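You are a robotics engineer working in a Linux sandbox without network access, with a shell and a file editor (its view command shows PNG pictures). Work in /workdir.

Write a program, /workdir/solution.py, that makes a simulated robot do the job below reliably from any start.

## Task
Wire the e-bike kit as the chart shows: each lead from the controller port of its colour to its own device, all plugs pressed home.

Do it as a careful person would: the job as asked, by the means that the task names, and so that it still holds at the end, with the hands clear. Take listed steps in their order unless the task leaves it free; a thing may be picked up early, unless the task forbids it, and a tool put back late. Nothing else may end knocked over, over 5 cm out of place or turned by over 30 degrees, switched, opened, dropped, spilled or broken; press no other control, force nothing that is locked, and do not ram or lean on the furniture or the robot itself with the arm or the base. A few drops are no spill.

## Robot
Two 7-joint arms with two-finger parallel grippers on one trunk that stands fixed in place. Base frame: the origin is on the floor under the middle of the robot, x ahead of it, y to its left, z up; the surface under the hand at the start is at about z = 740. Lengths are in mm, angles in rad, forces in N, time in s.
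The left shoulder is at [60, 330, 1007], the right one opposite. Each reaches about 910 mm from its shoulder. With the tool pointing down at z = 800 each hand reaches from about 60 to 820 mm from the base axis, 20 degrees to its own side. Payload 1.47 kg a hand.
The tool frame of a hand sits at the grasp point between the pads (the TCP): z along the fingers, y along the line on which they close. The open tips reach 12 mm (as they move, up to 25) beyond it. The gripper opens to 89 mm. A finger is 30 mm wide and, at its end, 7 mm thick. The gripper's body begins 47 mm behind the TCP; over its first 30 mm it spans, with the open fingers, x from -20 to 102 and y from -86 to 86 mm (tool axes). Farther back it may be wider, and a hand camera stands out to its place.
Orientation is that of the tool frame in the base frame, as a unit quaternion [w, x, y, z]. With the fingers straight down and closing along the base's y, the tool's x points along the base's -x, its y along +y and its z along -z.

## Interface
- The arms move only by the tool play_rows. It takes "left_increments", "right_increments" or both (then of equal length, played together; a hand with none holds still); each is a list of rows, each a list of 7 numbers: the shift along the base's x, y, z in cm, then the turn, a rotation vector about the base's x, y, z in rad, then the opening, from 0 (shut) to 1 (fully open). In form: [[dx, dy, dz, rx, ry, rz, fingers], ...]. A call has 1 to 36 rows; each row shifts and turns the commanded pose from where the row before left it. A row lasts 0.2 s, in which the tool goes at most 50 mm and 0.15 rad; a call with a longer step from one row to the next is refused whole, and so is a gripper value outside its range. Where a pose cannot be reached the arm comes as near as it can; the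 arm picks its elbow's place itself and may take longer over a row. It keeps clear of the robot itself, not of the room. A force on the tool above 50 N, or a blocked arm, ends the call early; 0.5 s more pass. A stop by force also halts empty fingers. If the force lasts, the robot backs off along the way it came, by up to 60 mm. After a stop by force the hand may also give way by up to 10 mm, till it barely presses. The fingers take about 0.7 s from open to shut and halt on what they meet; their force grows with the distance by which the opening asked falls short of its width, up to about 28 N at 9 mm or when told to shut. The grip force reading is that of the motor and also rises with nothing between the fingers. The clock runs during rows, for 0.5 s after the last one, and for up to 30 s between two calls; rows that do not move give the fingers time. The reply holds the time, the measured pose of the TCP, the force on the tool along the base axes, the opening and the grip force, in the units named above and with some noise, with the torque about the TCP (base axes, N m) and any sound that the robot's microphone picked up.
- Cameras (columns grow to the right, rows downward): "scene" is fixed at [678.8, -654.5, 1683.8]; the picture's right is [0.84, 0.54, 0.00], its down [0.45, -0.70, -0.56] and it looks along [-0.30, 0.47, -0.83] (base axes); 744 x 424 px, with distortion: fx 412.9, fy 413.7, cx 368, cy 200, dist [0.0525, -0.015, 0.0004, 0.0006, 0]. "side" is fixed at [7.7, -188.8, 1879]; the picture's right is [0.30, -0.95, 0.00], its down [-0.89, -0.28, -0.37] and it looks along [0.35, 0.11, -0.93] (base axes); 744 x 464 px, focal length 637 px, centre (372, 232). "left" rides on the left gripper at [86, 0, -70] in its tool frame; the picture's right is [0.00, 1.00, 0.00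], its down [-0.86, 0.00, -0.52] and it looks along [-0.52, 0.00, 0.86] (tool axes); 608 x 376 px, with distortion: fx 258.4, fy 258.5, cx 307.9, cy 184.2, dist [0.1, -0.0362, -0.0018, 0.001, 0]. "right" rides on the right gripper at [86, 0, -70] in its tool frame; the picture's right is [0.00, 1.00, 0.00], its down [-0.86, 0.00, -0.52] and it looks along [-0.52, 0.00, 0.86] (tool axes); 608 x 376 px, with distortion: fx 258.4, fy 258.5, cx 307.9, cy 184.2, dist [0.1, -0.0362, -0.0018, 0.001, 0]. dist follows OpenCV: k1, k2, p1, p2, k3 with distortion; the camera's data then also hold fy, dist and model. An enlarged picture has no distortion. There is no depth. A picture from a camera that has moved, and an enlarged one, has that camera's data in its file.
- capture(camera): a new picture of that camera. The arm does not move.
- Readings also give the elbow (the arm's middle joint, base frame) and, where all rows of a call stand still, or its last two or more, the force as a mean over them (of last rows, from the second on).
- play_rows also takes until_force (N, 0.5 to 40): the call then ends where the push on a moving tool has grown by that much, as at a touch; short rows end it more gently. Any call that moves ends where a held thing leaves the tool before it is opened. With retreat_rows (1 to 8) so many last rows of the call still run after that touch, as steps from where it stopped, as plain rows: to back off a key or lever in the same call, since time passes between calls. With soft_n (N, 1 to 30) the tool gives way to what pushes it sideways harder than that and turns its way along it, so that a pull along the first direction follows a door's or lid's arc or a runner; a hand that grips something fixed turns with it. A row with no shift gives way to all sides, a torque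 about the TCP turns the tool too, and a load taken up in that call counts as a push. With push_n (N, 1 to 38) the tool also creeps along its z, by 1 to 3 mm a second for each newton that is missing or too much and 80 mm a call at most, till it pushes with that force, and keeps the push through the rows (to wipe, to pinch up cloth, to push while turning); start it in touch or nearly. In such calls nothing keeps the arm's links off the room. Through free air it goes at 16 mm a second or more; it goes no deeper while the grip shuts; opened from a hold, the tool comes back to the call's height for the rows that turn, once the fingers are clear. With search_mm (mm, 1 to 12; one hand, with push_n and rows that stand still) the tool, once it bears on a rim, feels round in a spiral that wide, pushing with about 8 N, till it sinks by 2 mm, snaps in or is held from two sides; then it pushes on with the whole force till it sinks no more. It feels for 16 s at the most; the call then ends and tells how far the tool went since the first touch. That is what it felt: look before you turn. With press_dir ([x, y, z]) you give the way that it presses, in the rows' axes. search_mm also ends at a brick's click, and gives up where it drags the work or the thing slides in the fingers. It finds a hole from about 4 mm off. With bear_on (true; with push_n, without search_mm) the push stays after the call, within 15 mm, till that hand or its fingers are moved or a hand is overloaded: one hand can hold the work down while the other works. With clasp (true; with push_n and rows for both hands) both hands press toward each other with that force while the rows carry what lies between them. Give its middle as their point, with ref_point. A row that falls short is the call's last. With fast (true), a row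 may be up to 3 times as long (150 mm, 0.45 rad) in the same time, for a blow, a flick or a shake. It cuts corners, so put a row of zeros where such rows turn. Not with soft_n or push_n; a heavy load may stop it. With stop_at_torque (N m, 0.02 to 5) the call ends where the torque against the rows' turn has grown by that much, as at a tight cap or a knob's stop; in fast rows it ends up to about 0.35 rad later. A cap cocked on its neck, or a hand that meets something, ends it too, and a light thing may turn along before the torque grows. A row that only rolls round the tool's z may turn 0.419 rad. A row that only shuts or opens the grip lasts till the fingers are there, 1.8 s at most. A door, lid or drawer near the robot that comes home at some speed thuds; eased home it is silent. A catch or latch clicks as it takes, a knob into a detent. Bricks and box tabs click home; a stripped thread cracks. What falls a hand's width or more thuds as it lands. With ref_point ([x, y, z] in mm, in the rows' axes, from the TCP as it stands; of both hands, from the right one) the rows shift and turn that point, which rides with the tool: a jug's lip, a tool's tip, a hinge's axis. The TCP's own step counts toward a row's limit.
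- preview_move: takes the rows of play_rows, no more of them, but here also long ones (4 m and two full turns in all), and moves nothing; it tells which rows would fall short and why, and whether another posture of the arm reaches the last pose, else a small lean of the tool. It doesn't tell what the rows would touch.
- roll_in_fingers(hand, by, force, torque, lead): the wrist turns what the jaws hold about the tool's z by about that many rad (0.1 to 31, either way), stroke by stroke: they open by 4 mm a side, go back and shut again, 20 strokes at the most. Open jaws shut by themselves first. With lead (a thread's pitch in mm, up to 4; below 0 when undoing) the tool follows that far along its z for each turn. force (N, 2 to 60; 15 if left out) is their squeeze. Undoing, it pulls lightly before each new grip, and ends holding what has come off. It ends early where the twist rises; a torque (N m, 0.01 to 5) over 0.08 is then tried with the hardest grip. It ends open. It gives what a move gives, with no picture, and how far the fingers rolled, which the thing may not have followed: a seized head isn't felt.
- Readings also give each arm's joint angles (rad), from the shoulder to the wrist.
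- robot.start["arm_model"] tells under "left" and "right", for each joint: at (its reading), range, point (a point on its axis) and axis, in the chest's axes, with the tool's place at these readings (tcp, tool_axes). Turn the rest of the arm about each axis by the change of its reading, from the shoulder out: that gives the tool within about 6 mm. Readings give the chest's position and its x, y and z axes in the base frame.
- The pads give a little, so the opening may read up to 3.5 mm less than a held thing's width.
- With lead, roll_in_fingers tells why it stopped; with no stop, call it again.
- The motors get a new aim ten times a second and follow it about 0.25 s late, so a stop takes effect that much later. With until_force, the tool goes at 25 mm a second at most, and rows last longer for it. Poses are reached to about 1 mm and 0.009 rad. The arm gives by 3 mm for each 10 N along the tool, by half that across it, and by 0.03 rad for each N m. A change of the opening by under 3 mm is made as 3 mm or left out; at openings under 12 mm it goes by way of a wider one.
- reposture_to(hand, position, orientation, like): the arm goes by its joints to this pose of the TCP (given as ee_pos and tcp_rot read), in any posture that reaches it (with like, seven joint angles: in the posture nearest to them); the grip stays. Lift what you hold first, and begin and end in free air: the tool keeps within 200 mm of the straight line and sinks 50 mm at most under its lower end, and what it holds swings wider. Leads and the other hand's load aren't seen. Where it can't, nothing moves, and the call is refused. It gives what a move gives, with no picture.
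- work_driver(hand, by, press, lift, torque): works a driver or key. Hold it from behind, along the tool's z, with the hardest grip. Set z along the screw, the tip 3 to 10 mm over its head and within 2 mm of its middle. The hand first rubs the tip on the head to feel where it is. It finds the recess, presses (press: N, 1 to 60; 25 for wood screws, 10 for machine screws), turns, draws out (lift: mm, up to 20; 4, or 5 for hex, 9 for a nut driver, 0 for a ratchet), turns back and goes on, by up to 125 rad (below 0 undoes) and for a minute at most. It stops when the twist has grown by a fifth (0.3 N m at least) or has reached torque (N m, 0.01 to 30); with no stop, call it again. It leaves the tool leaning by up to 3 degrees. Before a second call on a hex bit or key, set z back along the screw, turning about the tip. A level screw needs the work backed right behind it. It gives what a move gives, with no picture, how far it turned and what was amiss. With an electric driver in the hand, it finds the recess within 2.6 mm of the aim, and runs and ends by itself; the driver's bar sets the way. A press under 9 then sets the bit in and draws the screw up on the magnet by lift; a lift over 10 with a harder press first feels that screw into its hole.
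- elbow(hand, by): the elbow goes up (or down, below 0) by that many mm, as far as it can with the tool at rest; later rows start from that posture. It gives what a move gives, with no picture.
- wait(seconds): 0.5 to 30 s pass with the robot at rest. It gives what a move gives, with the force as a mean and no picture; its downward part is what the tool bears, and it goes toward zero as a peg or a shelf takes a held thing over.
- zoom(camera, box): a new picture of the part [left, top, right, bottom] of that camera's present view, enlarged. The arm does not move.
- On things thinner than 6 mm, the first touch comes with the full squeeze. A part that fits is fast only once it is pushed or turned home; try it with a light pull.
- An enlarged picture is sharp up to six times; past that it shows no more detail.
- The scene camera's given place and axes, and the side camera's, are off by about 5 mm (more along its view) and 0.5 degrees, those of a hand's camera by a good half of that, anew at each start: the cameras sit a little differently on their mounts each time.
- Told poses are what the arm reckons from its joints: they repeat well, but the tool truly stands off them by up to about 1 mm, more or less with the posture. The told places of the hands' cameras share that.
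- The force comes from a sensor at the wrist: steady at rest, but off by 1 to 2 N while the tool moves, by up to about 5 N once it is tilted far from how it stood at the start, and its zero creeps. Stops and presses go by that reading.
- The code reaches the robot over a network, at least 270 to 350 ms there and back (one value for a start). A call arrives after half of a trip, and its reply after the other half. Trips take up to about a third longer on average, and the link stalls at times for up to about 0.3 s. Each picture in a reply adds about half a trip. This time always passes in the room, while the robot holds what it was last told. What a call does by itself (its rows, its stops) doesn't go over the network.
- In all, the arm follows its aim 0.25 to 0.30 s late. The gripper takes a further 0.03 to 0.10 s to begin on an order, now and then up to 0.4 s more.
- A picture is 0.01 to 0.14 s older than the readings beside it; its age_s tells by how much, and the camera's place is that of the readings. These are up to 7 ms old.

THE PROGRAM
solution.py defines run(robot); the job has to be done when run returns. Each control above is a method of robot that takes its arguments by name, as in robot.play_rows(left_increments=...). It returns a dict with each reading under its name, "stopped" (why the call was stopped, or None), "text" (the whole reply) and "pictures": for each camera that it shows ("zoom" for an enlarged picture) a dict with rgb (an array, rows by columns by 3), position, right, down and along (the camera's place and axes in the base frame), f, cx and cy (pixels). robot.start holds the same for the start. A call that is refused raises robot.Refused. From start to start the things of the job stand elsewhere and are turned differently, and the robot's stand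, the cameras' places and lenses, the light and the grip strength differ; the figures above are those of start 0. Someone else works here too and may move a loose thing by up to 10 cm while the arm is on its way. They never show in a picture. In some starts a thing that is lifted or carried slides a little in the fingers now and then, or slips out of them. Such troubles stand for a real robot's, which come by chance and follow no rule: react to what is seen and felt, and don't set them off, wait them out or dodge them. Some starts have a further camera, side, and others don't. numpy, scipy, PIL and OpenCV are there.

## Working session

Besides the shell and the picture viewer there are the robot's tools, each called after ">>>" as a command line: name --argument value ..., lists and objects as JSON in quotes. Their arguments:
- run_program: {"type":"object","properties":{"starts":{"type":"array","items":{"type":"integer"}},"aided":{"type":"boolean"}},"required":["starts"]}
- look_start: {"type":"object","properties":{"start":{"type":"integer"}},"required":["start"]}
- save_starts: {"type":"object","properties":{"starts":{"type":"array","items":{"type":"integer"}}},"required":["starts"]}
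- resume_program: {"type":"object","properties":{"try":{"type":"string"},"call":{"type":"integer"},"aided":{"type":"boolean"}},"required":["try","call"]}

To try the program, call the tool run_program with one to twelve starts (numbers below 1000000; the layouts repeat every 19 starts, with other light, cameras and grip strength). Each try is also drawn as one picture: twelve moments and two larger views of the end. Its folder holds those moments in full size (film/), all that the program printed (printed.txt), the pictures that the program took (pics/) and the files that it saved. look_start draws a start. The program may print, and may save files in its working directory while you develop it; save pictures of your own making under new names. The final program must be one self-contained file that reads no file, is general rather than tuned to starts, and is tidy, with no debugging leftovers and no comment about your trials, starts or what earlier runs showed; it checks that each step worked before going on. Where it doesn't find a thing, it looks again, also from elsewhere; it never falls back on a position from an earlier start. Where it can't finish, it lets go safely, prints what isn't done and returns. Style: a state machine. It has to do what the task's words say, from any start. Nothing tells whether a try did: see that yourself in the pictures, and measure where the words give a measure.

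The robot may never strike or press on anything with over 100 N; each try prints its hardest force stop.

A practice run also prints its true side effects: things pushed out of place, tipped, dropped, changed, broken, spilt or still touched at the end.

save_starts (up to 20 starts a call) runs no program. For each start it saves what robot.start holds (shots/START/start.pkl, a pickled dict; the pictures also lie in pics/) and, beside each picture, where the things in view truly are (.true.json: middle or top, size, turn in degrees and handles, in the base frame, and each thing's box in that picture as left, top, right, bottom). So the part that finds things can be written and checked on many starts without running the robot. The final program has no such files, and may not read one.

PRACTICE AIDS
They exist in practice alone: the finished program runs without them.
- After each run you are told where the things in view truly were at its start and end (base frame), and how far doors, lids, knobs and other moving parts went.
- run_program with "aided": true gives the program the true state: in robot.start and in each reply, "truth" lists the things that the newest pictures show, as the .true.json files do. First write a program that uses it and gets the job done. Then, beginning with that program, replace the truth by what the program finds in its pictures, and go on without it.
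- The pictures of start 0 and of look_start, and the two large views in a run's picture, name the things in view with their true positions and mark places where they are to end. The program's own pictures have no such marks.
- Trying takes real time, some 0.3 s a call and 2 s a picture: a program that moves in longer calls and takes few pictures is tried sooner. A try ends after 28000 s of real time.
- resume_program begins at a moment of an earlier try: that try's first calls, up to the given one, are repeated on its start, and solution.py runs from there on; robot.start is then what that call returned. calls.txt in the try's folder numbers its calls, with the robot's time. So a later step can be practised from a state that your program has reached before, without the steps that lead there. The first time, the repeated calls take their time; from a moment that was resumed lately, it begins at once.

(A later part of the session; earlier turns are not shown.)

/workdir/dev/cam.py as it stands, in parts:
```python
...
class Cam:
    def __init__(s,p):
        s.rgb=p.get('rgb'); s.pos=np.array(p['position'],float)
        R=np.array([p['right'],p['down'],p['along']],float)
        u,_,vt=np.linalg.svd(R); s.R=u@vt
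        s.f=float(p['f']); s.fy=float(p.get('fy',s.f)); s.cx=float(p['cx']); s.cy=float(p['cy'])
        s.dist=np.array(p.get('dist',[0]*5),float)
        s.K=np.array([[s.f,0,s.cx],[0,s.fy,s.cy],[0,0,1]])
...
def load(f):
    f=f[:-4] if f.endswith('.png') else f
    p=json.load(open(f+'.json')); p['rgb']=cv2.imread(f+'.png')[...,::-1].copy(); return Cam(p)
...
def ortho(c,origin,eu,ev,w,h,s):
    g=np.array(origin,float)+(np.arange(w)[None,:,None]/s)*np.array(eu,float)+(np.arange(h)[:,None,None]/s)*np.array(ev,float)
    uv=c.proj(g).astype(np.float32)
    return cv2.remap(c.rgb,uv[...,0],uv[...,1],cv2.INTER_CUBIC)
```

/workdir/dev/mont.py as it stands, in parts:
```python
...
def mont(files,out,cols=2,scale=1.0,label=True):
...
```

```bash
cd /workdir; cat > dev/p1_geom.py <<'EOF'
"""Wires the e-bike kit: every lead from the controller port of its colour to its own device.

Lengths are in mm, angles in rad, forces in N.  A hand always points down; its yaw is the heading of the
side that carries its camera.  A plug is held with its pin towards that side.
"""
from dataclasses import dataclass, field

import cv2
import numpy as np
from scipy import ndimage, optimize
from scipy.spatial.transform import Rotation

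# ---------------------------------------------------------------- the kit
CHART = {"red": "battery", "white": "headlamp", "green": "display", "orange": "horn",
         "purple": "tail lamp", "yellow": "throttle", "blue": "pedal sensor"}
COLOURS = list(CHART)
# Each port's place along the board, to the left of the controller's middle.
PORTS = {colour: 36.0 * (3 - i) for i, colour in enumerate(COLOURS)}
PORTS.update({"headlamp": 198.0, "display": 288.0, "battery": 393.0,
              "tail lamp": -180.0, "horn": -255.0, "throttle": -330.0, "pedal sensor": -405.0})
TABLE_Z = 740.0
PORT_HEIGHT = 36.0
PLUG_RADIUS = 7.0
PIN_LENGTH = 9.0

# ---------------------------------------------------------------- the hands
HANDS = ("left", "right")
SIDE = {"left": 1.0, "right": -1.0}
CAMERA_PLACE = np.array([86.2, 0.0, -70.1])
CAMERA_AXES = np.array([[0.0, 1.0, 0.0], [-0.8561, 0.0, -0.5168], [-0.5168, 0.0, 0.8561]])
# Outline of one wide open finger in the tool frame: ends of an edge, and a step from it into the open.
FINGER_EDGES = np.array([[[11.0, 44.4, 11.0], [-11.0, 44.4, 11.0], [0.0, 0.0, 1.0]],
                         [[-14.5, 44.4, 7.0], [-14.5, 44.4, -22.0], [-1.0, 0.0, 0.0]],
                         [[16.0, 51.4, 8.0], [16.0, 51.4, 0.0], [0.0, 1.0, 0.0]],
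                         [[15.2, 47.6, 11.5], [15.2, 50.2, 11.5], [1.0, 0.0, 1.0]]])
UP = np.array([0.0, 0.0, 1.0])


def heading(angle):
    return np.array([np.cos(angle), np.sin(angle), 0.0])


def wrap(angle):
    return (angle + np.pi) % (2 * np.pi) - np.pi


def turn(vector):
    return Rotation.from_rotvec(vector).as_matrix()


def tool_axes(yaw):
    """Orientation of a hand that points down."""
    return turn(yaw * UP) @ np.diag([1.0, -1.0, -1.0])


def sample(image, pixels):
    """Bilinear values of an image at (column, row) places; zero outside."""
    flat = np.asarray(pixels, np.float32).reshape(-1, 2)
    count = len(flat)
    flat = np.pad(flat, ((0, -count % 1024), (0, 0))).reshape(-1, 1024, 2)
    values = cv2.remap(image, flat, None, cv2.INTER_LINEAR, borderMode=cv2.BORDER_CONSTANT)
    return values.reshape((-1,) + image.shape[2:])[:count].reshape(np.shape(pixels)[:-1] + image.shape[2:])


class View:
    """A picture with its camera; mount is the camera's shift and turn off its told place, in its own axes."""

    def __init__(self, picture, mount=(0.0,) * 6):
        self.picture = picture
        self.rgb = np.asarray(picture["rgb"], np.float32)
        left, _, right = np.linalg.svd(np.array([picture["right"], picture["down"], picture["along"]], float))
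        told_axes, told_place = left @ right, np.array(picture["position"], float)
        self.axes = turn(mount[3:]) @ told_axes
        self.place = told_place + np.asarray(mount[:3]) @ told_axes
        self.tool_axes = told_axes.T @ CAMERA_AXES
        self.tool_place = told_place - self.tool_axes @ CAMERA_PLACE
        self.focal = np.array([picture["f"], picture.get("fy", picture["f"])], float)
        self.centre = np.array([picture["cx"], picture["cy"]], float)
        self.dist = np.array(picture.get("dist", [0.0] * 5), float)

    def from_tool(self, points):
        return self.tool_place + np.asarray(points) @ self.tool_axes.T

    def to_tool(self, points):
        return (np.asarray(points) - self.tool_place) @ self.tool_axes

    def distort(self, x, y):
        k1, k2, p1, p2, k3 = self.dist
        r2 = np.minimum(x * x + y * y, 2.6)
        gain = 1 + r2 * (k1 + r2 * (k2 + r2 * k3))
        return np.stack([x * gain + 2 * p1 * x * y + p2 * (r2 + 2 * x * x),
                         y * gain + 2 * p2 * x * y + p1 * (r2 + 2 * y * y)], -1)

    def project(self, points):
        local = (np.asarray(points, float) - self.place) @ self.axes.T
        depth = np.maximum(local[..., 2], 1.0)
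        return self.centre + self.focal * self.distort(local[..., 0] / depth, local[..., 1] / depth)

    def shows(self, points, margin=2.0):
        pixels = self.project(points)
        return np.all((pixels >= margin) & (pixels <= np.array(self.rgb.shape[1::-1]) - 1 - margin), axis=-1)


def calibrate(pictures):
    """The mount error of a hand camera, from where it sees the wide open fingers; None if it does not see them."""
    steps = np.linspace(0.0, 1.0, 8)[:, None]
    edge = np.concatenate([a + steps * (b - a) for a, b, _ in FINGER_EDGES])
    away = np.repeat(FINGER_EDGES[:, 2], len(steps), axis=0)
    along = np.repeat(FINGER_EDGES[:, 1] - FINGER_EDGES[:, 0], len(steps), axis=0)
    edge, away, along = (np.concatenate([v, v * [1, -1, 1]]) for v in (edge, away, along))
    told = View(pictures[0])
    pixels = told.project(told.from_tool(edge))
    normal = (told.project(told.from_tool(edge + 0.01 * along)) - pixels) @ np.array([[0, 1], [-1, 0]])
    normal *= np.sign(np.sum(normal * (told.project(told.from_tool(edge + away)) - pixels), 1))[:, None]
    normal /= np.linalg.norm(normal, axis=1)[:, None]
    greys = [np.asarray(p["rgb"], np.float32).mean(2) for p in pictures]

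    shifts = np.stack(np.meshgrid(*[np.arange(-7.0, 7.5, 0.7)] * 3), -1).reshape(-1, 1, 3)
    tried = told.project(told.from_tool(edge) - shifts @ told.axes)
    bright = np.log(np.max(greys, 0) + 10.0)
    contrast = np.clip(sample(bright, tried + 1.5 * normal) - sample(bright, tried - 1.5 * normal), -0.3, 0.8)
    mount = np.append(shifts[np.argmax(contrast.sum(1)), 0], [0.0] * 3)

    def seen_at(trial):
        return View(pictures[0], trial).project(told.from_tool(edge))

    reach = np.arange(-3.5, 3.6, 0.25)
    for _ in range(3):
        pixels = seen_at(mount)
        profiles = np.stack([sample(g, pixels[:, None] + reach[:, None] * normal[:, None]) for g in greys])
        inside, outside = profiles[..., :4].mean(-1), profiles[..., -4:].mean(-1)
        share = (profiles - inside[..., None]) / np.maximum(outside - inside, 1.0)[..., None]
        usable = (outside > 1.6 * inside + 10) & (share.max(-1) < 1.3) & (share.min(-1) > -0.3)
        if usable.any(0).mean() < 0.6:
            return None
        found = pixels + ((0.5 - np.clip(share, 0.2, 0.8)).sum(-1) * 0.25 / 0.6)[..., None] * normal
        weight = np.sqrt(1.0 / np.maximum(usable.sum(0), 1)) / 0.25

        def misfit(trial):
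            gaps = np.sum((found - seen_at(trial)) * normal, -1) * weight
            return np.concatenate([gaps[usable], trial[:3] / 4.0, trial[3:] / 0.002])

        mount = optimize.least_squares(misfit, mount, loss="soft_l1", x_scale=[1, 1, 1, 0.01, 0.01, 0.01]).x
    return mount
EOF
cat > /tmp/a.py <<'EOF'
import sys,pickle; sys.path.insert(0,'/workdir/dev')
import p1_geom as G
from p1_geom import *
np.set_printoptions(precision=2,suppress=True,linewidth=200)
P=[]
for s in range(39):
    d=pickle.load(open(f'shots/{s}/start.pkl','rb'))
    for h in('left','right'): P.append(d['pictures'][h])
def resid(p,m):
    v=View(p,m); g=v.rgb.mean(2); out=[]
    for sg in (1,-1):
      for a,b,w in G.FINGER_EDGES*[1,sg,1]:
        t=np.linspace(0,1,8)[:,None]; e=a+t*(b-a); px=v.project(v.from_tool(e))
        n=(px[-1]-px[0])@np.array([[0,1],[-1,0]]); n/=np.linalg.norm(n); dd=n@(v.project(v.from_tool(e[4]+w))-px[4]); n*=np.sign(dd)
        r=np.arange(-3.5,3.6,.25); pr=sample(g,px[:,None]+r[:,None]*n)
        i,o=pr[:,:4].mean(1),pr[:,-4:].mean(1); sh=(pr-i[:,None])/np.maximum(o-i,1)[:,None]
        ok=(o>1.6*i+10)&(sh.max(1)<1.3)&(sh.min(1)>-.3)
        x=(0.5-np.clip(sh,.2,.8)).sum(1)*.25/.6/abs(dd); x[~ok]=np.nan; out.append(x)
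    return np.array(out).reshape(2,4,8)
import warnings; warnings.simplefilter('ignore')
for it in range(6):
    M=[calibrate([p]) for p in P]; ok=[i for i,m in enumerate(M) if m is not None]
    A=np.array([M[i] for i in ok]); print(len(ok),'mean',np.mean(A,0)*[1,1,1,57,57,57],'sd',A.std(0)*[1,1,1,57,57,57])
    R=np.array([resid(P[i],M[i]) for i in ok]); r=np.nanmedian(R,(0,1))
    if it in(0,5): print(r, np.nanstd(R,(0,1)).mean(1), np.isnan(R).mean((0,1,3)))
    for k in range(4):
        c=np.polyfit(np.linspace(0,1,8),r[k],1); w=G.FINGER_EDGES[k,2]
        G.FINGER_EDGES[k,:2]+=w*np.polyval(c,.5)
    # remove the mean mount error (x and z of the tool)
    sh=np.mean(A[:,:3],0)@CAMERA_AXES; sh[1]=0
    G.FINGER_EDGES[:,:2]-=sh
print(G.FINGER_EDGES[:,:2].reshape(4,6)); print(A[:6]*[1,1,1,57,57,57])
EOF
python3 /tmp/a.py
```

```text
44 mean [ 0.19  0.07  0.42  0.01 -0.03  0.03] sd [1.53 1.71 3.17 0.08 0.15 0.26]
[[ 0.25  0.33  0.3   0.27  0.28  0.24  0.2   0.18]
 [-0.3  -0.31 -0.3  -0.25 -0.28 -0.24 -0.23 -0.29]
 [ 0.05  0.04  0.05  0.05  0.04  0.04  0.05  0.04]
 [-0.07 -0.06 -0.06 -0.06 -0.05 -0.05 -0.05 -0.06]] [0.25 0.43 0.13 0.06] [0.12 0.29 0.14 0.28]
50 mean [ 0.29 -0.14 -0.18  0.01 -0.01  0.02] sd [1.55 1.71 3.27 0.07 0.1  0.19]
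48 mean [ 0.23  0.03  0.19  0.   -0.    0.02] sd [1.56 1.71 3.2  0.07 0.1  0.18]
49 mean [ 0.25 -0.05 -0.09  0.   -0.01  0.02] sd [1.54 1.72 3.22 0.07 0.11 0.18]
48 mean [ 0.19  0.06  0.18  0.   -0.    0.02] sd [1.62 1.7  3.21 0.07 0.1  0.19]
49 mean [ 0.26 -0.06 -0.19  0.   -0.01  0.02] sd [1.54 1.72 3.22 0.07 0.12 0.18]
[[ 0.03  0.02  0.03 -0.02  0.   -0.   -0.05 -0.05]
 [-0.03 -0.04 -0.02 -0.01  0.02  0.01  0.04  0.07]
 [ 0.   -0.01  0.    0.01  0.    0.   -0.01  0.01]
 [-0.01 -0.01 -0.   -0.    0.    0.    0.   -0.  ]] [0.23 0.36 0.13 0.04] [0.13 0.28 0.17 0.26]
[[ 11.1   44.4   10.98 -10.9   44.4   10.98]
 [-14.07  44.4    6.67 -14.07  44.4  -22.33]
 [ 16.1   51.47   7.67  16.1   51.47  -0.33]
 [ 15.21  47.6   11.09  15.21  50.2   11.09]]
[[-0.15  0.66  7.91  0.11  0.04  0.39]
 [ 3.26 -0.91 -2.32  0.02  0.    0.14]
 [ 1.4  -1.27 -0.84 -0.07 -0.08  0.32]
 [ 2.99  1.68 -1.21  0.02  0.04  0.14]
 [ 2.98  0.96  3.39 -0.08  0.07  0.34]
 [ 0.52 -0.   -3.44 -0.08 -0.02 -0.01]]
```

```bash
cd /workdir; ls; ls dev runs shots | head -100; cat dev/p1_geom.py
```

```text
dev
pics
runs
shots
solution.py
start0
dev:
base.py
cam.py
e1.py
e2.py
e3.py
e4.py
e5.py
mont.py
p1_geom.py
showlog.py

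runs:
002_start15
003_start0
004_start5
005_start0
006_start0
007_start0

shots:
0
1
10
11
12
13
14
15
16
17
18
19
2
20
21
22
23
24
25
26
27
28
29
3
30
31
32
33
34
35
36
37
38
4
5
6
7
8
9
"""Wires the e-bike kit: every lead from the controller port of its colour to its own device.

Lengths are in mm, angles in rad, forces in N.  A hand always points down; its yaw is the heading of the
side that carries its camera.  A plug is held with its pin towards that side.
"""
from dataclasses import dataclass, field

import cv2
import numpy as np
from scipy import ndimage, optimize
from scipy.spatial.transform import Rotation

# ---------------------------------------------------------------- the kit
CHART = {"red": "battery", "white": "headlamp", "green": "display", "orange": "horn",
         "purple": "tail lamp", "yellow": "throttle", "blue": "pedal sensor"}
COLOURS = list(CHART)
# Each port's place along the board, to the left of the controller's middle.
PORTS = {colour: 36.0 * (3 - i) for i, colour in enumerate(COLOURS)}
PORTS.update({"headlamp": 198.0, "display": 288.0, "battery": 393.0,
              "tail lamp": -180.0, "horn": -255.0, "throttle": -330.0, "pedal sensor": -405.0})
TABLE_Z = 740.0
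PORT_HEIGHT = 36.0
PLUG_RADIUS = 7.0
PIN_LENGTH = 9.0

# ---------------------------------------------------------------- the hands
HANDS = ("left", "right")
SIDE = {"left": 1.0, "right": -1.0}
CAMERA_PLACE = np.array([86.2, 0.0, -70.1])
CAMERA_AXES = np.array([[0.0, 1.0, 0.0], [-0.8561, 0.0, -0.5168], [-0.5168, 0.0, 0.8561]])
# Outline of one wide open finger in the tool frame: ends of an edge, and a step from it into the open.
FINGER_EDGES = np.array([[[11.0, 44.4, 11.0], [-11.0, 44.4, 11.0], [0.0, 0.0, 1.0]],
                         [[-14.5, 44.4, 7.0], [-14.5, 44.4, -22.0], [-1.0, 0.0, 0.0]],
                         [[16.0, 51.4, 8.0], [16.0, 51.4, 0.0], [0.0, 1.0, 0.0]],
                         [[15.2, 47.6, 11.5], [15.2, 50.2, 11.5], [1.0, 0.0, 1.0]]])
UP = np.array([0.0, 0.0, 1.0])


def heading(angle):
    return np.array([np.cos(angle), np.sin(angle), 0.0])


def wrap(angle):
    return (angle + np.pi) % (2 * np.pi) - np.pi


def turn(vector):
    return Rotation.from_rotvec(vector).as_matrix()


def tool_axes(yaw):
    """Orientation of a hand that points down."""
    return turn(yaw * UP) @ np.diag([1.0, -1.0, -1.0])


def sample(image, pixels):
    """Bilinear values of an image at (column, row) places; zero outside."""
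    flat = np.asarray(pixels, np.float32).reshape(-1, 2)
    count = len(flat)
    flat = np.pad(flat, ((0, -count % 1024), (0, 0))).reshape(-1, 1024, 2)
    values = cv2.remap(image, flat, None, cv2.INTER_LINEAR, borderMode=cv2.BORDER_CONSTANT)
    return values.reshape((-1,) + image.shape[2:])[:count].reshape(np.shape(pixels)[:-1] + image.shape[2:])


class View:
    """A picture with its camera; mount is the camera's shift and turn off its told place, in its own axes."""

    def __init__(self, picture, mount=(0.0,) * 6):
        self.picture = picture
        self.rgb = np.asarray(picture["rgb"], np.float32)
        left, _, right = np.linalg.svd(np.array([picture["right"], picture["down"], picture["along"]], float))
        told_axes, told_place = left @ right, np.array(picture["position"], float)
        self.axes = turn(mount[3:]) @ told_axes
        self.place = told_place + np.asarray(mount[:3]) @ told_axes
        self.tool_axes = told_axes.T @ CAMERA_AXES
        self.tool_place = told_place - self.tool_axes @ CAMERA_PLACE
        self.focal = np.array([picture["f"], picture.get("fy", picture["f"])], float)
        self.centre = np.array([picture["cx"], picture["cy"]], float)
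        self.dist = np.array(picture.get("dist", [0.0] * 5), float)

    def from_tool(self, points):
        return self.tool_place + np.asarray(points) @ self.tool_axes.T

    def to_tool(self, points):
        return (np.asarray(points) - self.tool_place) @ self.tool_axes

    def distort(self, x, y):
        k1, k2, p1, p2, k3 = self.dist
        r2 = np.minimum(x * x + y * y, 2.6)
        gain = 1 + r2 * (k1 + r2 * (k2 + r2 * k3))
        return np.stack([x * gain + 2 * p1 * x * y + p2 * (r2 + 2 * x * x),
                         y * gain + 2 * p2 * x * y + p1 * (r2 + 2 * y * y)], -1)

    def project(self, points):
        local = (np.asarray(points, float) - self.place) @ self.axes.T
        depth = np.maximum(local[..., 2], 1.0)
        return self.centre + self.focal * self.distort(local[..., 0] / depth, local[..., 1] / depth)

    def shows(self, points, margin=2.0):
        pixels = self.project(points)
        return np.all((pixels >= margin) & (pixels <= np.array(self.rgb.shape[1::-1]) - 1 - margin), axis=-1)


def calibrate(pictures):
    """The mount error of a hand camera, from where it sees the wide open fingers; None if it does not see them."""
    steps = np.linspace(0.0, 1.0, 8)[:, None]
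    edge = np.concatenate([a + steps * (b - a) for a, b, _ in FINGER_EDGES])
    away = np.repeat(FINGER_EDGES[:, 2], len(steps), axis=0)
    along = np.repeat(FINGER_EDGES[:, 1] - FINGER_EDGES[:, 0], len(steps), axis=0)
    edge, away, along = (np.concatenate([v, v * [1, -1, 1]]) for v in (edge, away, along))
    told = View(pictures[0])
    pixels = told.project(told.from_tool(edge))
    normal = (told.project(told.from_tool(edge + 0.01 * along)) - pixels) @ np.array([[0, 1], [-1, 0]])
    normal *= np.sign(np.sum(normal * (told.project(told.from_tool(edge + away)) - pixels), 1))[:, None]
    normal /= np.linalg.norm(normal, axis=1)[:, None]
    greys = [np.asarray(p["rgb"], np.float32).mean(2) for p in pictures]

    shifts = np.stack(np.meshgrid(*[np.arange(-7.0, 7.5, 0.7)] * 3), -1).reshape(-1, 1, 3)
    tried = told.project(told.from_tool(edge) - shifts @ told.axes)
    bright = np.log(np.max(greys, 0) + 10.0)
    contrast = np.clip(sample(bright, tried + 1.5 * normal) - sample(bright, tried - 1.5 * normal), -0.3, 0.8)
    mount = np.append(shifts[np.argmax(contrast.sum(1)), 0], [0.0] * 3)

    def seen_at(trial):
        return View(pictures[0], trial).project(told.from_tool(edge))

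    reach = np.arange(-3.5, 3.6, 0.25)
    for _ in range(3):
        pixels = seen_at(mount)
        profiles = np.stack([sample(g, pixels[:, None] + reach[:, None] * normal[:, None]) for g in greys])
        inside, outside = profiles[..., :4].mean(-1), profiles[..., -4:].mean(-1)
        share = (profiles - inside[..., None]) / np.maximum(outside - inside, 1.0)[..., None]
        usable = (outside > 1.6 * inside + 10) & (share.max(-1) < 1.3) & (share.min(-1) > -0.3)
        if usable.any(0).mean() < 0.6:
            return None
        found = pixels + ((0.5 - np.clip(share, 0.2, 0.8)).sum(-1) * 0.25 / 0.6)[..., None] * normal
        weight = np.sqrt(1.0 / np.maximum(usable.sum(0), 1)) / 0.25

        def misfit(trial):
            gaps = np.sum((found - seen_at(trial)) * normal, -1) * weight
            return np.concatenate([gaps[usable], trial[:3] / 4.0, trial[3:] / 0.002])

        mount = optimize.least_squares(misfit, mount, loss="soft_l1", x_scale=[1, 1, 1, 0.01, 0.01, 0.01]).x
    return mount
```

```bash
cd /workdir; cat dev/base.py; cat dev/cam.py; cat dev/mont.py; cat solution.py | tail -80
```

```text
import numpy as np, pickle, time, cv2
from scipy.spatial.transform import Rotation as Rot
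DOWN=np.array([[-1.,0,0],[0,1,0],[0,0,-1]])
def Rz(a): return Rot.from_rotvec([0,0,a]).as_matrix()
def Ry(a): return Rot.from_rotvec([0,a,0]).as_matrix()
class X:
    def __init__(s,robot):
        s.r=robot; s.last=robot.start; s.g={'left':1.,'right':1.}; s.log=[]
    def pose(s,h):
        q=s.last[h+'_tcp_rot']
        return np.array(s.last[h+'_ee_pos'],float),Rot.from_quat([q[1],q[2],q[3],q[0]]).as_matrix()
    def rows(s,h,rows,**k):
        s.last=s.r.play_rows(**{h+'_increments':[[float(v) for v in r] for r in rows]},**k)
        L=s.last
        print(h,'t',L['clock'],L[h+'_ee_pos'],L[h+'_tcp_rot'],'F',L[h+'_contact_force'],'M',L[h+'_moment'],'w',L[h+'_grip_width'],L[h+'_grasp_force'],'stop',L['stopped'],list(L.get('pictures',{})))
        return s.last
    def move(s,h,p,R=None,g=None,step=40,**k):
        p0,R0=s.pose(h)
        if R is None:R=R0
        if g is not None:s.g[h]=g
        d=np.array(p,float)-p0; w=Rot.from_matrix(R@R0.T).as_rotvec()
        n=int(max(1,np.ceil(np.linalg.norm(d)/step),np.ceil(np.linalg.norm(w)/.14)))
        rows=[[*(d/n/10),*(w/n),s.g[h]]]*n
        for i in range(0,n,36): s.rows(h,rows[i:i+36],**k)
        return s.last
    def grip(s,h,g):
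        s.g[h]=g; return s.rows(h,[[0,0,0,0,0,0,g]])
    def cap(s,c,tag=''):
        r=s.r.capture(camera=c); p=r['pictures'][c]; s.log.append((tag,c,p,{k:v for k,v in r.items() if k!='pictures'})); return p
    def zoom(s,c,box,tag=''):
        r=s.r.zoom(camera=c,box=[int(b) for b in box]); p=r['pictures']['zoom']; s.log.append((tag,c+'_zoom',p,{k:v for k,v in r.items() if k!='pictures'})); return p
    def save(s): pickle.dump(s.log,open('log.pkl','wb'))
import numpy as np, cv2, json
class Cam:
    def __init__(s,p):
        s.rgb=p.get('rgb'); s.pos=np.array(p['position'],float)
        R=np.array([p['right'],p['down'],p['along']],float)
        u,_,vt=np.linalg.svd(R); s.R=u@vt
        s.f=float(p['f']); s.fy=float(p.get('fy',s.f)); s.cx=float(p['cx']); s.cy=float(p['cy'])
        s.dist=np.array(p.get('dist',[0]*5),float)
        s.K=np.array([[s.f,0,s.cx],[0,s.fy,s.cy],[0,0,1]])
    def proj(s,P):
        c=(np.asarray(P,float)-s.pos)@s.R.T
        x=c[...,0]/c[...,2]; y=c[...,1]/c[...,2]
        k1,k2,p1,p2,k3=s.dist; r2=x*x+y*y; g=1+r2*(k1+r2*(k2+r2*k3))
        return np.stack([s.cx+s.f*(x*g+2*p1*x*y+p2*(r2+2*x*x)), s.cy+s.fy*(y*g+p1*(r2+2*y*y)+2*p2*x*y)],-1)
    def ray(s,uv):
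        uv=np.asarray(uv,float); n=cv2.undistortPointsIter(uv.reshape(-1,1,2),s.K,s.dist,None,None,(3,30,1e-9)).reshape(-1,2)
        d=np.c_[n,np.ones(len(n))]@s.R; d/=np.linalg.norm(d,axis=1)[:,None]
        return d.reshape(uv.shape[:-1]+(3,))
    def hit(s,uv,n,c):
        d=s.ray(uv); n=np.array(n,float)
        return s.pos+d*((c-s.pos@n)/(d@n))[...,None]
def load(f):
    f=f[:-4] if f.endswith('.png') else f
    p=json.load(open(f+'.json')); p['rgb']=cv2.imread(f+'.png')[...,::-1].copy(); return Cam(p)
def tri(obs):
    A=np.zeros((3,3));b=np.zeros(3)
    for c,uv in obs:
        d=c.ray(uv);M=np.eye(3)-np.outer(d,d);A+=M;b+=M@c.pos
    return np.linalg.solve(A,b)
def ortho(c,origin,eu,ev,w,h,s):
    g=np.array(origin,float)+(np.arange(w)[None,:,None]/s)*np.array(eu,float)+(np.arange(h)[:,None,None]/s)*np.array(ev,float)
    uv=c.proj(g).astype(np.float32)
    return cv2.remap(c.rgb,uv[...,0],uv[...,1],cv2.INTER_CUBIC)
import sys,cv2,numpy as np,glob
def mont(files,out,cols=2,scale=1.0,label=True):
    ims=[]
    for f in files:
        im=cv2.imread(f) if isinstance(f,str) else f.copy()
        if scale!=1: im=cv2.resize(im,None,fx=scale,fy=scale,interpolation=cv2.INTER_AREA if scale<1 else cv2.INTER_CUBIC)
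        if label and isinstance(f,str): cv2.putText(im,f.split('/')[-1][:-4],(3,14),0,.5,(0,255,255),1)
        ims.append(im)
    H=max(i.shape[0] for i in ims);W=max(i.shape[1] for i in ims)
    rows=(len(ims)+cols-1)//cols
    o=np.zeros((rows*H,cols*W,3),np.uint8)
    for k,i in enumerate(ims): o[k//cols*H:k//cols*H+i.shape[0],k%cols*W:k%cols*W+i.shape[1]]=i
    cv2.imwrite(out,o)
if __name__=='__main__':
    mont(sys.argv[4:],sys.argv[1],int(sys.argv[2]),float(sys.argv[3]))
    def pose(s,h):
        q=s.last[h+'_tcp_rot']
        return np.array(s.last[h+'_ee_pos'],float),Rot.from_quat([q[1],q[2],q[3],q[0]]).as_matrix()
    def rows(s,h,rows,**k):
        s.last=s.r.play_rows(**{h+'_increments':[[float(v) for v in r] for r in rows]},**k)
        L=s.last
        print(h,'t',L['clock'],L[h+'_ee_pos'],L[h+'_tcp_rot'],'F',L[h+'_contact_force'],'M',L[h+'_moment'],'w',L[h+'_grip_width'],L[h+'_grasp_force'],'stop',L['stopped'],list(L.get('pictures',{})))
        return s.last
    def move(s,h,p,R=None,g=None,step=40,**k):
        p0,R0=s.pose(h)
        if R is None:R=R0
        if g is not None:s.g[h]=g
        d=np.array(p,float)-p0; w=Rot.from_matrix(R@R0.T).as_rotvec()
        n=int(max(1,np.ceil(np.linalg.norm(d)/step),np.ceil(np.linalg.norm(w)/.14)))
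        rows=[[*(d/n/10),*(w/n),s.g[h]]]*n
        for i in range(0,n,36): s.rows(h,rows[i:i+36],**k)
        return s.last
    def grip(s,h,g):
        s.g[h]=g; return s.rows(h,[[0,0,0,0,0,0,g]])
    def cap(s,c,tag=''):
        r=s.r.capture(camera=c); p=r['pictures'][c]; s.log.append((tag,c,p,{k:v for k,v in r.items() if k!='pictures'})); return p
    def zoom(s,c,box,tag=''):
        r=s.r.zoom(camera=c,box=[int(b) for b in box]); p=r['pictures']['zoom']; s.log.append((tag,c+'_zoom',p,{k:v for k,v in r.items() if k!='pictures'})); return p
    def save(s): pickle.dump(s.log,open('log.pkl','wb'))
import numpy as np, cv2, json
class Cam:
    def __init__(s,p):
        s.rgb=p.get('rgb'); s.pos=np.array(p['position'],float)
        R=np.array([p['right'],p['down'],p['along']],float)
        u,_,vt=np.linalg.svd(R); s.R=u@vt
        s.f=float(p['f']); s.fy=float(p.get('fy',s.f)); s.cx=float(p['cx']); s.cy=float(p['cy'])
        s.dist=np.array(p.get('dist',[0]*5),float)
        s.K=np.array([[s.f,0,s.cx],[0,s.fy,s.cy],[0,0,1]])
    def proj(s,P):
        c=(np.asarray(P,float)-s.pos)@s.R.T
        x=c[...,0]/c[...,2]; y=c[...,1]/c[...,2]
        k1,k2,p1,p2,k3=s.dist; r2=x*x+y*y; g=1+r2*(k1+r2*(k2+r2*k3))
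        return np.stack([s.cx+s.f*(x*g+2*p1*x*y+p2*(r2+2*x*x)), s.cy+s.fy*(y*g+p1*(r2+2*y*y)+2*p2*x*y)],-1)
    def ray(s,uv):
        uv=np.asarray(uv,float); n=cv2.undistortPointsIter(uv.reshape(-1,1,2),s.K,s.dist,None,None,(3,30,1e-9)).reshape(-1,2)
        d=np.c_[n,np.ones(len(n))]@s.R; d/=np.linalg.norm(d,axis=1)[:,None]
        return d.reshape(uv.shape[:-1]+(3,))
    def hit(s,uv,n,c):
        d=s.ray(uv); n=np.array(n,float)
        return s.pos+d*((c-s.pos@n)/(d@n))[...,None]
def load(f):
    f=f[:-4] if f.endswith('.png') else f
    p=json.load(open(f+'.json')); p['rgb']=cv2.imread(f+'.png')[...,::-1].copy(); return Cam(p)
def tri(obs):
    A=np.zeros((3,3));b=np.zeros(3)
    for c,uv in obs:
        d=c.ray(uv);M=np.eye(3)-np.outer(d,d);A+=M;b+=M@c.pos
    return np.linalg.solve(A,b)
def ortho(c,origin,eu,ev,w,h,s):
    g=np.array(origin,float)+(np.arange(w)[None,:,None]/s)*np.array(eu,float)+(np.arange(h)[:,None,None]/s)*np.array(ev,float)
    uv=c.proj(g).astype(np.float32)
    return cv2.remap(c.rgb,uv[...,0],uv[...,1],cv2.INTER_CUBIC)
def run(robot):
    x=X(robot); h='right'; x.g[h]=0
    cur=np.array([440.7,39.8,795.0])
    Z=[[0,0,0,0,0,0,0]]
    import io,contextlib
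    def go(p,n=1,tag=None):
        nonlocal cur
        d=(np.array(p)-cur)/10/n; cur=np.array(p,float)
        with contextlib.redirect_stdout(io.StringIO()): L=x.rows(h,[[*d,0,0,0,0]]*n+Z*2)
        if tag: print(tag,cur,L[h+'_ee_pos'],L[h+'_contact_force'],L.get('heard'),L['stopped'])
    c=np.array([0,42.4,795.7])
    for off in ([0,0,0],[0,2,0],[0,3,0],[0,4,0],[0,5,0],[0,-3,0],[0,-4,0],[0,0,3],[0,0,4],[0,0,-3],[0,0,-4],[0,0,-5.5]):
        go(c+off+[450,0,0]); go(c+off+[462,0,0],4,str(off)); go(c+off+[465,0,0],2,'   more');
        go(c+off+[450,0,0])
    go(c+[450,0,0]); go(c+[450,0,0],1,'pre')
    for i in range(3):
        x.rows(h,[[0.1,0,0,0,0,0,0]]*34,until_force=(22,26,26)[i]); print(x.last.get('heard'))
        if x.last.get('heard'):break
    x.rows(h,Z*3)
    for i in range(12):
        x.rows(h,[[-0.15,0,0,0,0,0,0]]+Z*2); print(x.last.get('heard'))
    x.zoom(h,[250,180,370,330],'out')
    x.save()
```

View /workdir/start0/pics/000_scene.png

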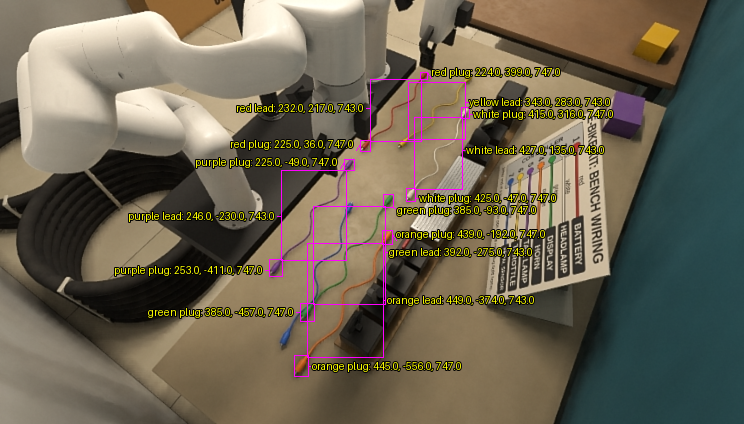

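```bash
cd /workdir; ls shots/1/pics shots/5/pics; python3 dev/mont.py /tmp/m.png 2 1.0 shots/0/pics/*side.png shots/0/pics/*scene.png shots/0/pics/*left.png shots/0/pics/*right.png 2>&1; ls runs/004_start5 runs/004_start5/pics runs/003_start0/pics; for i in $(seq 0 38); do ls shots/$i/pics | grep -c side.png | tr '\n' ' '; done
```

```text
shots/1/pics:
000_left.json
000_left.png
000_left.true.json
000_right.json
000_right.png
000_right.true.json
000_scene.json
000_scene.png
000_scene.true.json
000_side.json
000_side.png
000_side.true.json

shots/5/pics:
000_left.json
000_left.png
000_left.true.json
000_right.json
000_right.png
000_right.true.json
000_scene.json
000_scene.png
000_scene.true.json
000_side.json
000_side.png
000_side.true.json
runs/003_start0/pics:
000_left.json
000_left.png
000_right.json
000_right.png
000_scene.json
000_scene.png
000_side.json
000_side.png
004_right.json
004_right.png
005_zoom.json
005_zoom.png
007_right.json
007_right.png
008_zoom.json
008_zoom.png
011_right.json
011_right.png
012_zoom.json
012_zoom.png
014_right.json
014_right.png
015_zoom.json
015_zoom.png
019_right.json
019_right.png
021_right.json
021_right.png
025_left.json
025_left.png
026_zoom.json
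026_zoom.png
029_left.json
029_left.png
030_zoom.json
030_zoom.png
032_left.json
032_left.png
033_zoom.json
033_zoom.png
035_left.json
035_left.png
037_zoom.json
037_zoom.png
041_left.json
041_left.png
042_zoom.json
042_zoom.png
043_zoom.json
043_zoom.png

runs/004_start5:
calls.txt
film
film.png
log.pkl
pics
printed.txt
solution.py

runs/004_start5/pics:
000_left.json
000_left.png
000_right.json
000_right.png
000_scene.json
000_scene.png
000_side.json
000_side.png
003_side.json
003_side.png
004_zoom.json
004_zoom.png
005_zoom.json
005_zoom.png
009_zoom.json
009_zoom.png
010_zoom.json
010_zoom.png
012_zoom.json
012_zoom.png
013_zoom.json
013_zoom.png
016_zoom.json
016_zoom.png
017_zoom.json
017_zoom.png
019_left.json
019_left.png
022_left.json
022_left.png
026_right.json
026_right.png
028_right.json
028_right.png
030_right.json
030_right.png
1 1 1 1 1 1 1 1 1 1 1 1 1 1 1 1 1 1 1 1 1 1 1 1 1 1 1 1 1 1 1 1 1 1 1 1 1 1 1 
```

```bash
cd /workdir; cat > /tmp/o.py <<'E'
import sys; sys.path.insert(0,'dev')
from cam import *; from mont import mont
import json
ims=[]
for s in range(19):
    c=load(f'shots/{s}/pics/000_scene.png')
    o=ortho(c,[760,750,745],[0,-1,0],[-1,0,0],int(1750*.42),int(680*.42),.42)[...,::-1].copy()
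    cv2.putText(o,str(s),(5,20),0,.7,(0,255,255),2)
    ims.append(o)
mont(ims[:10],'/tmp/a.png',2); mont(ims[10:],'/tmp/b.png',2)
E
python3 /tmp/o.py
```

```text
(no output)
```

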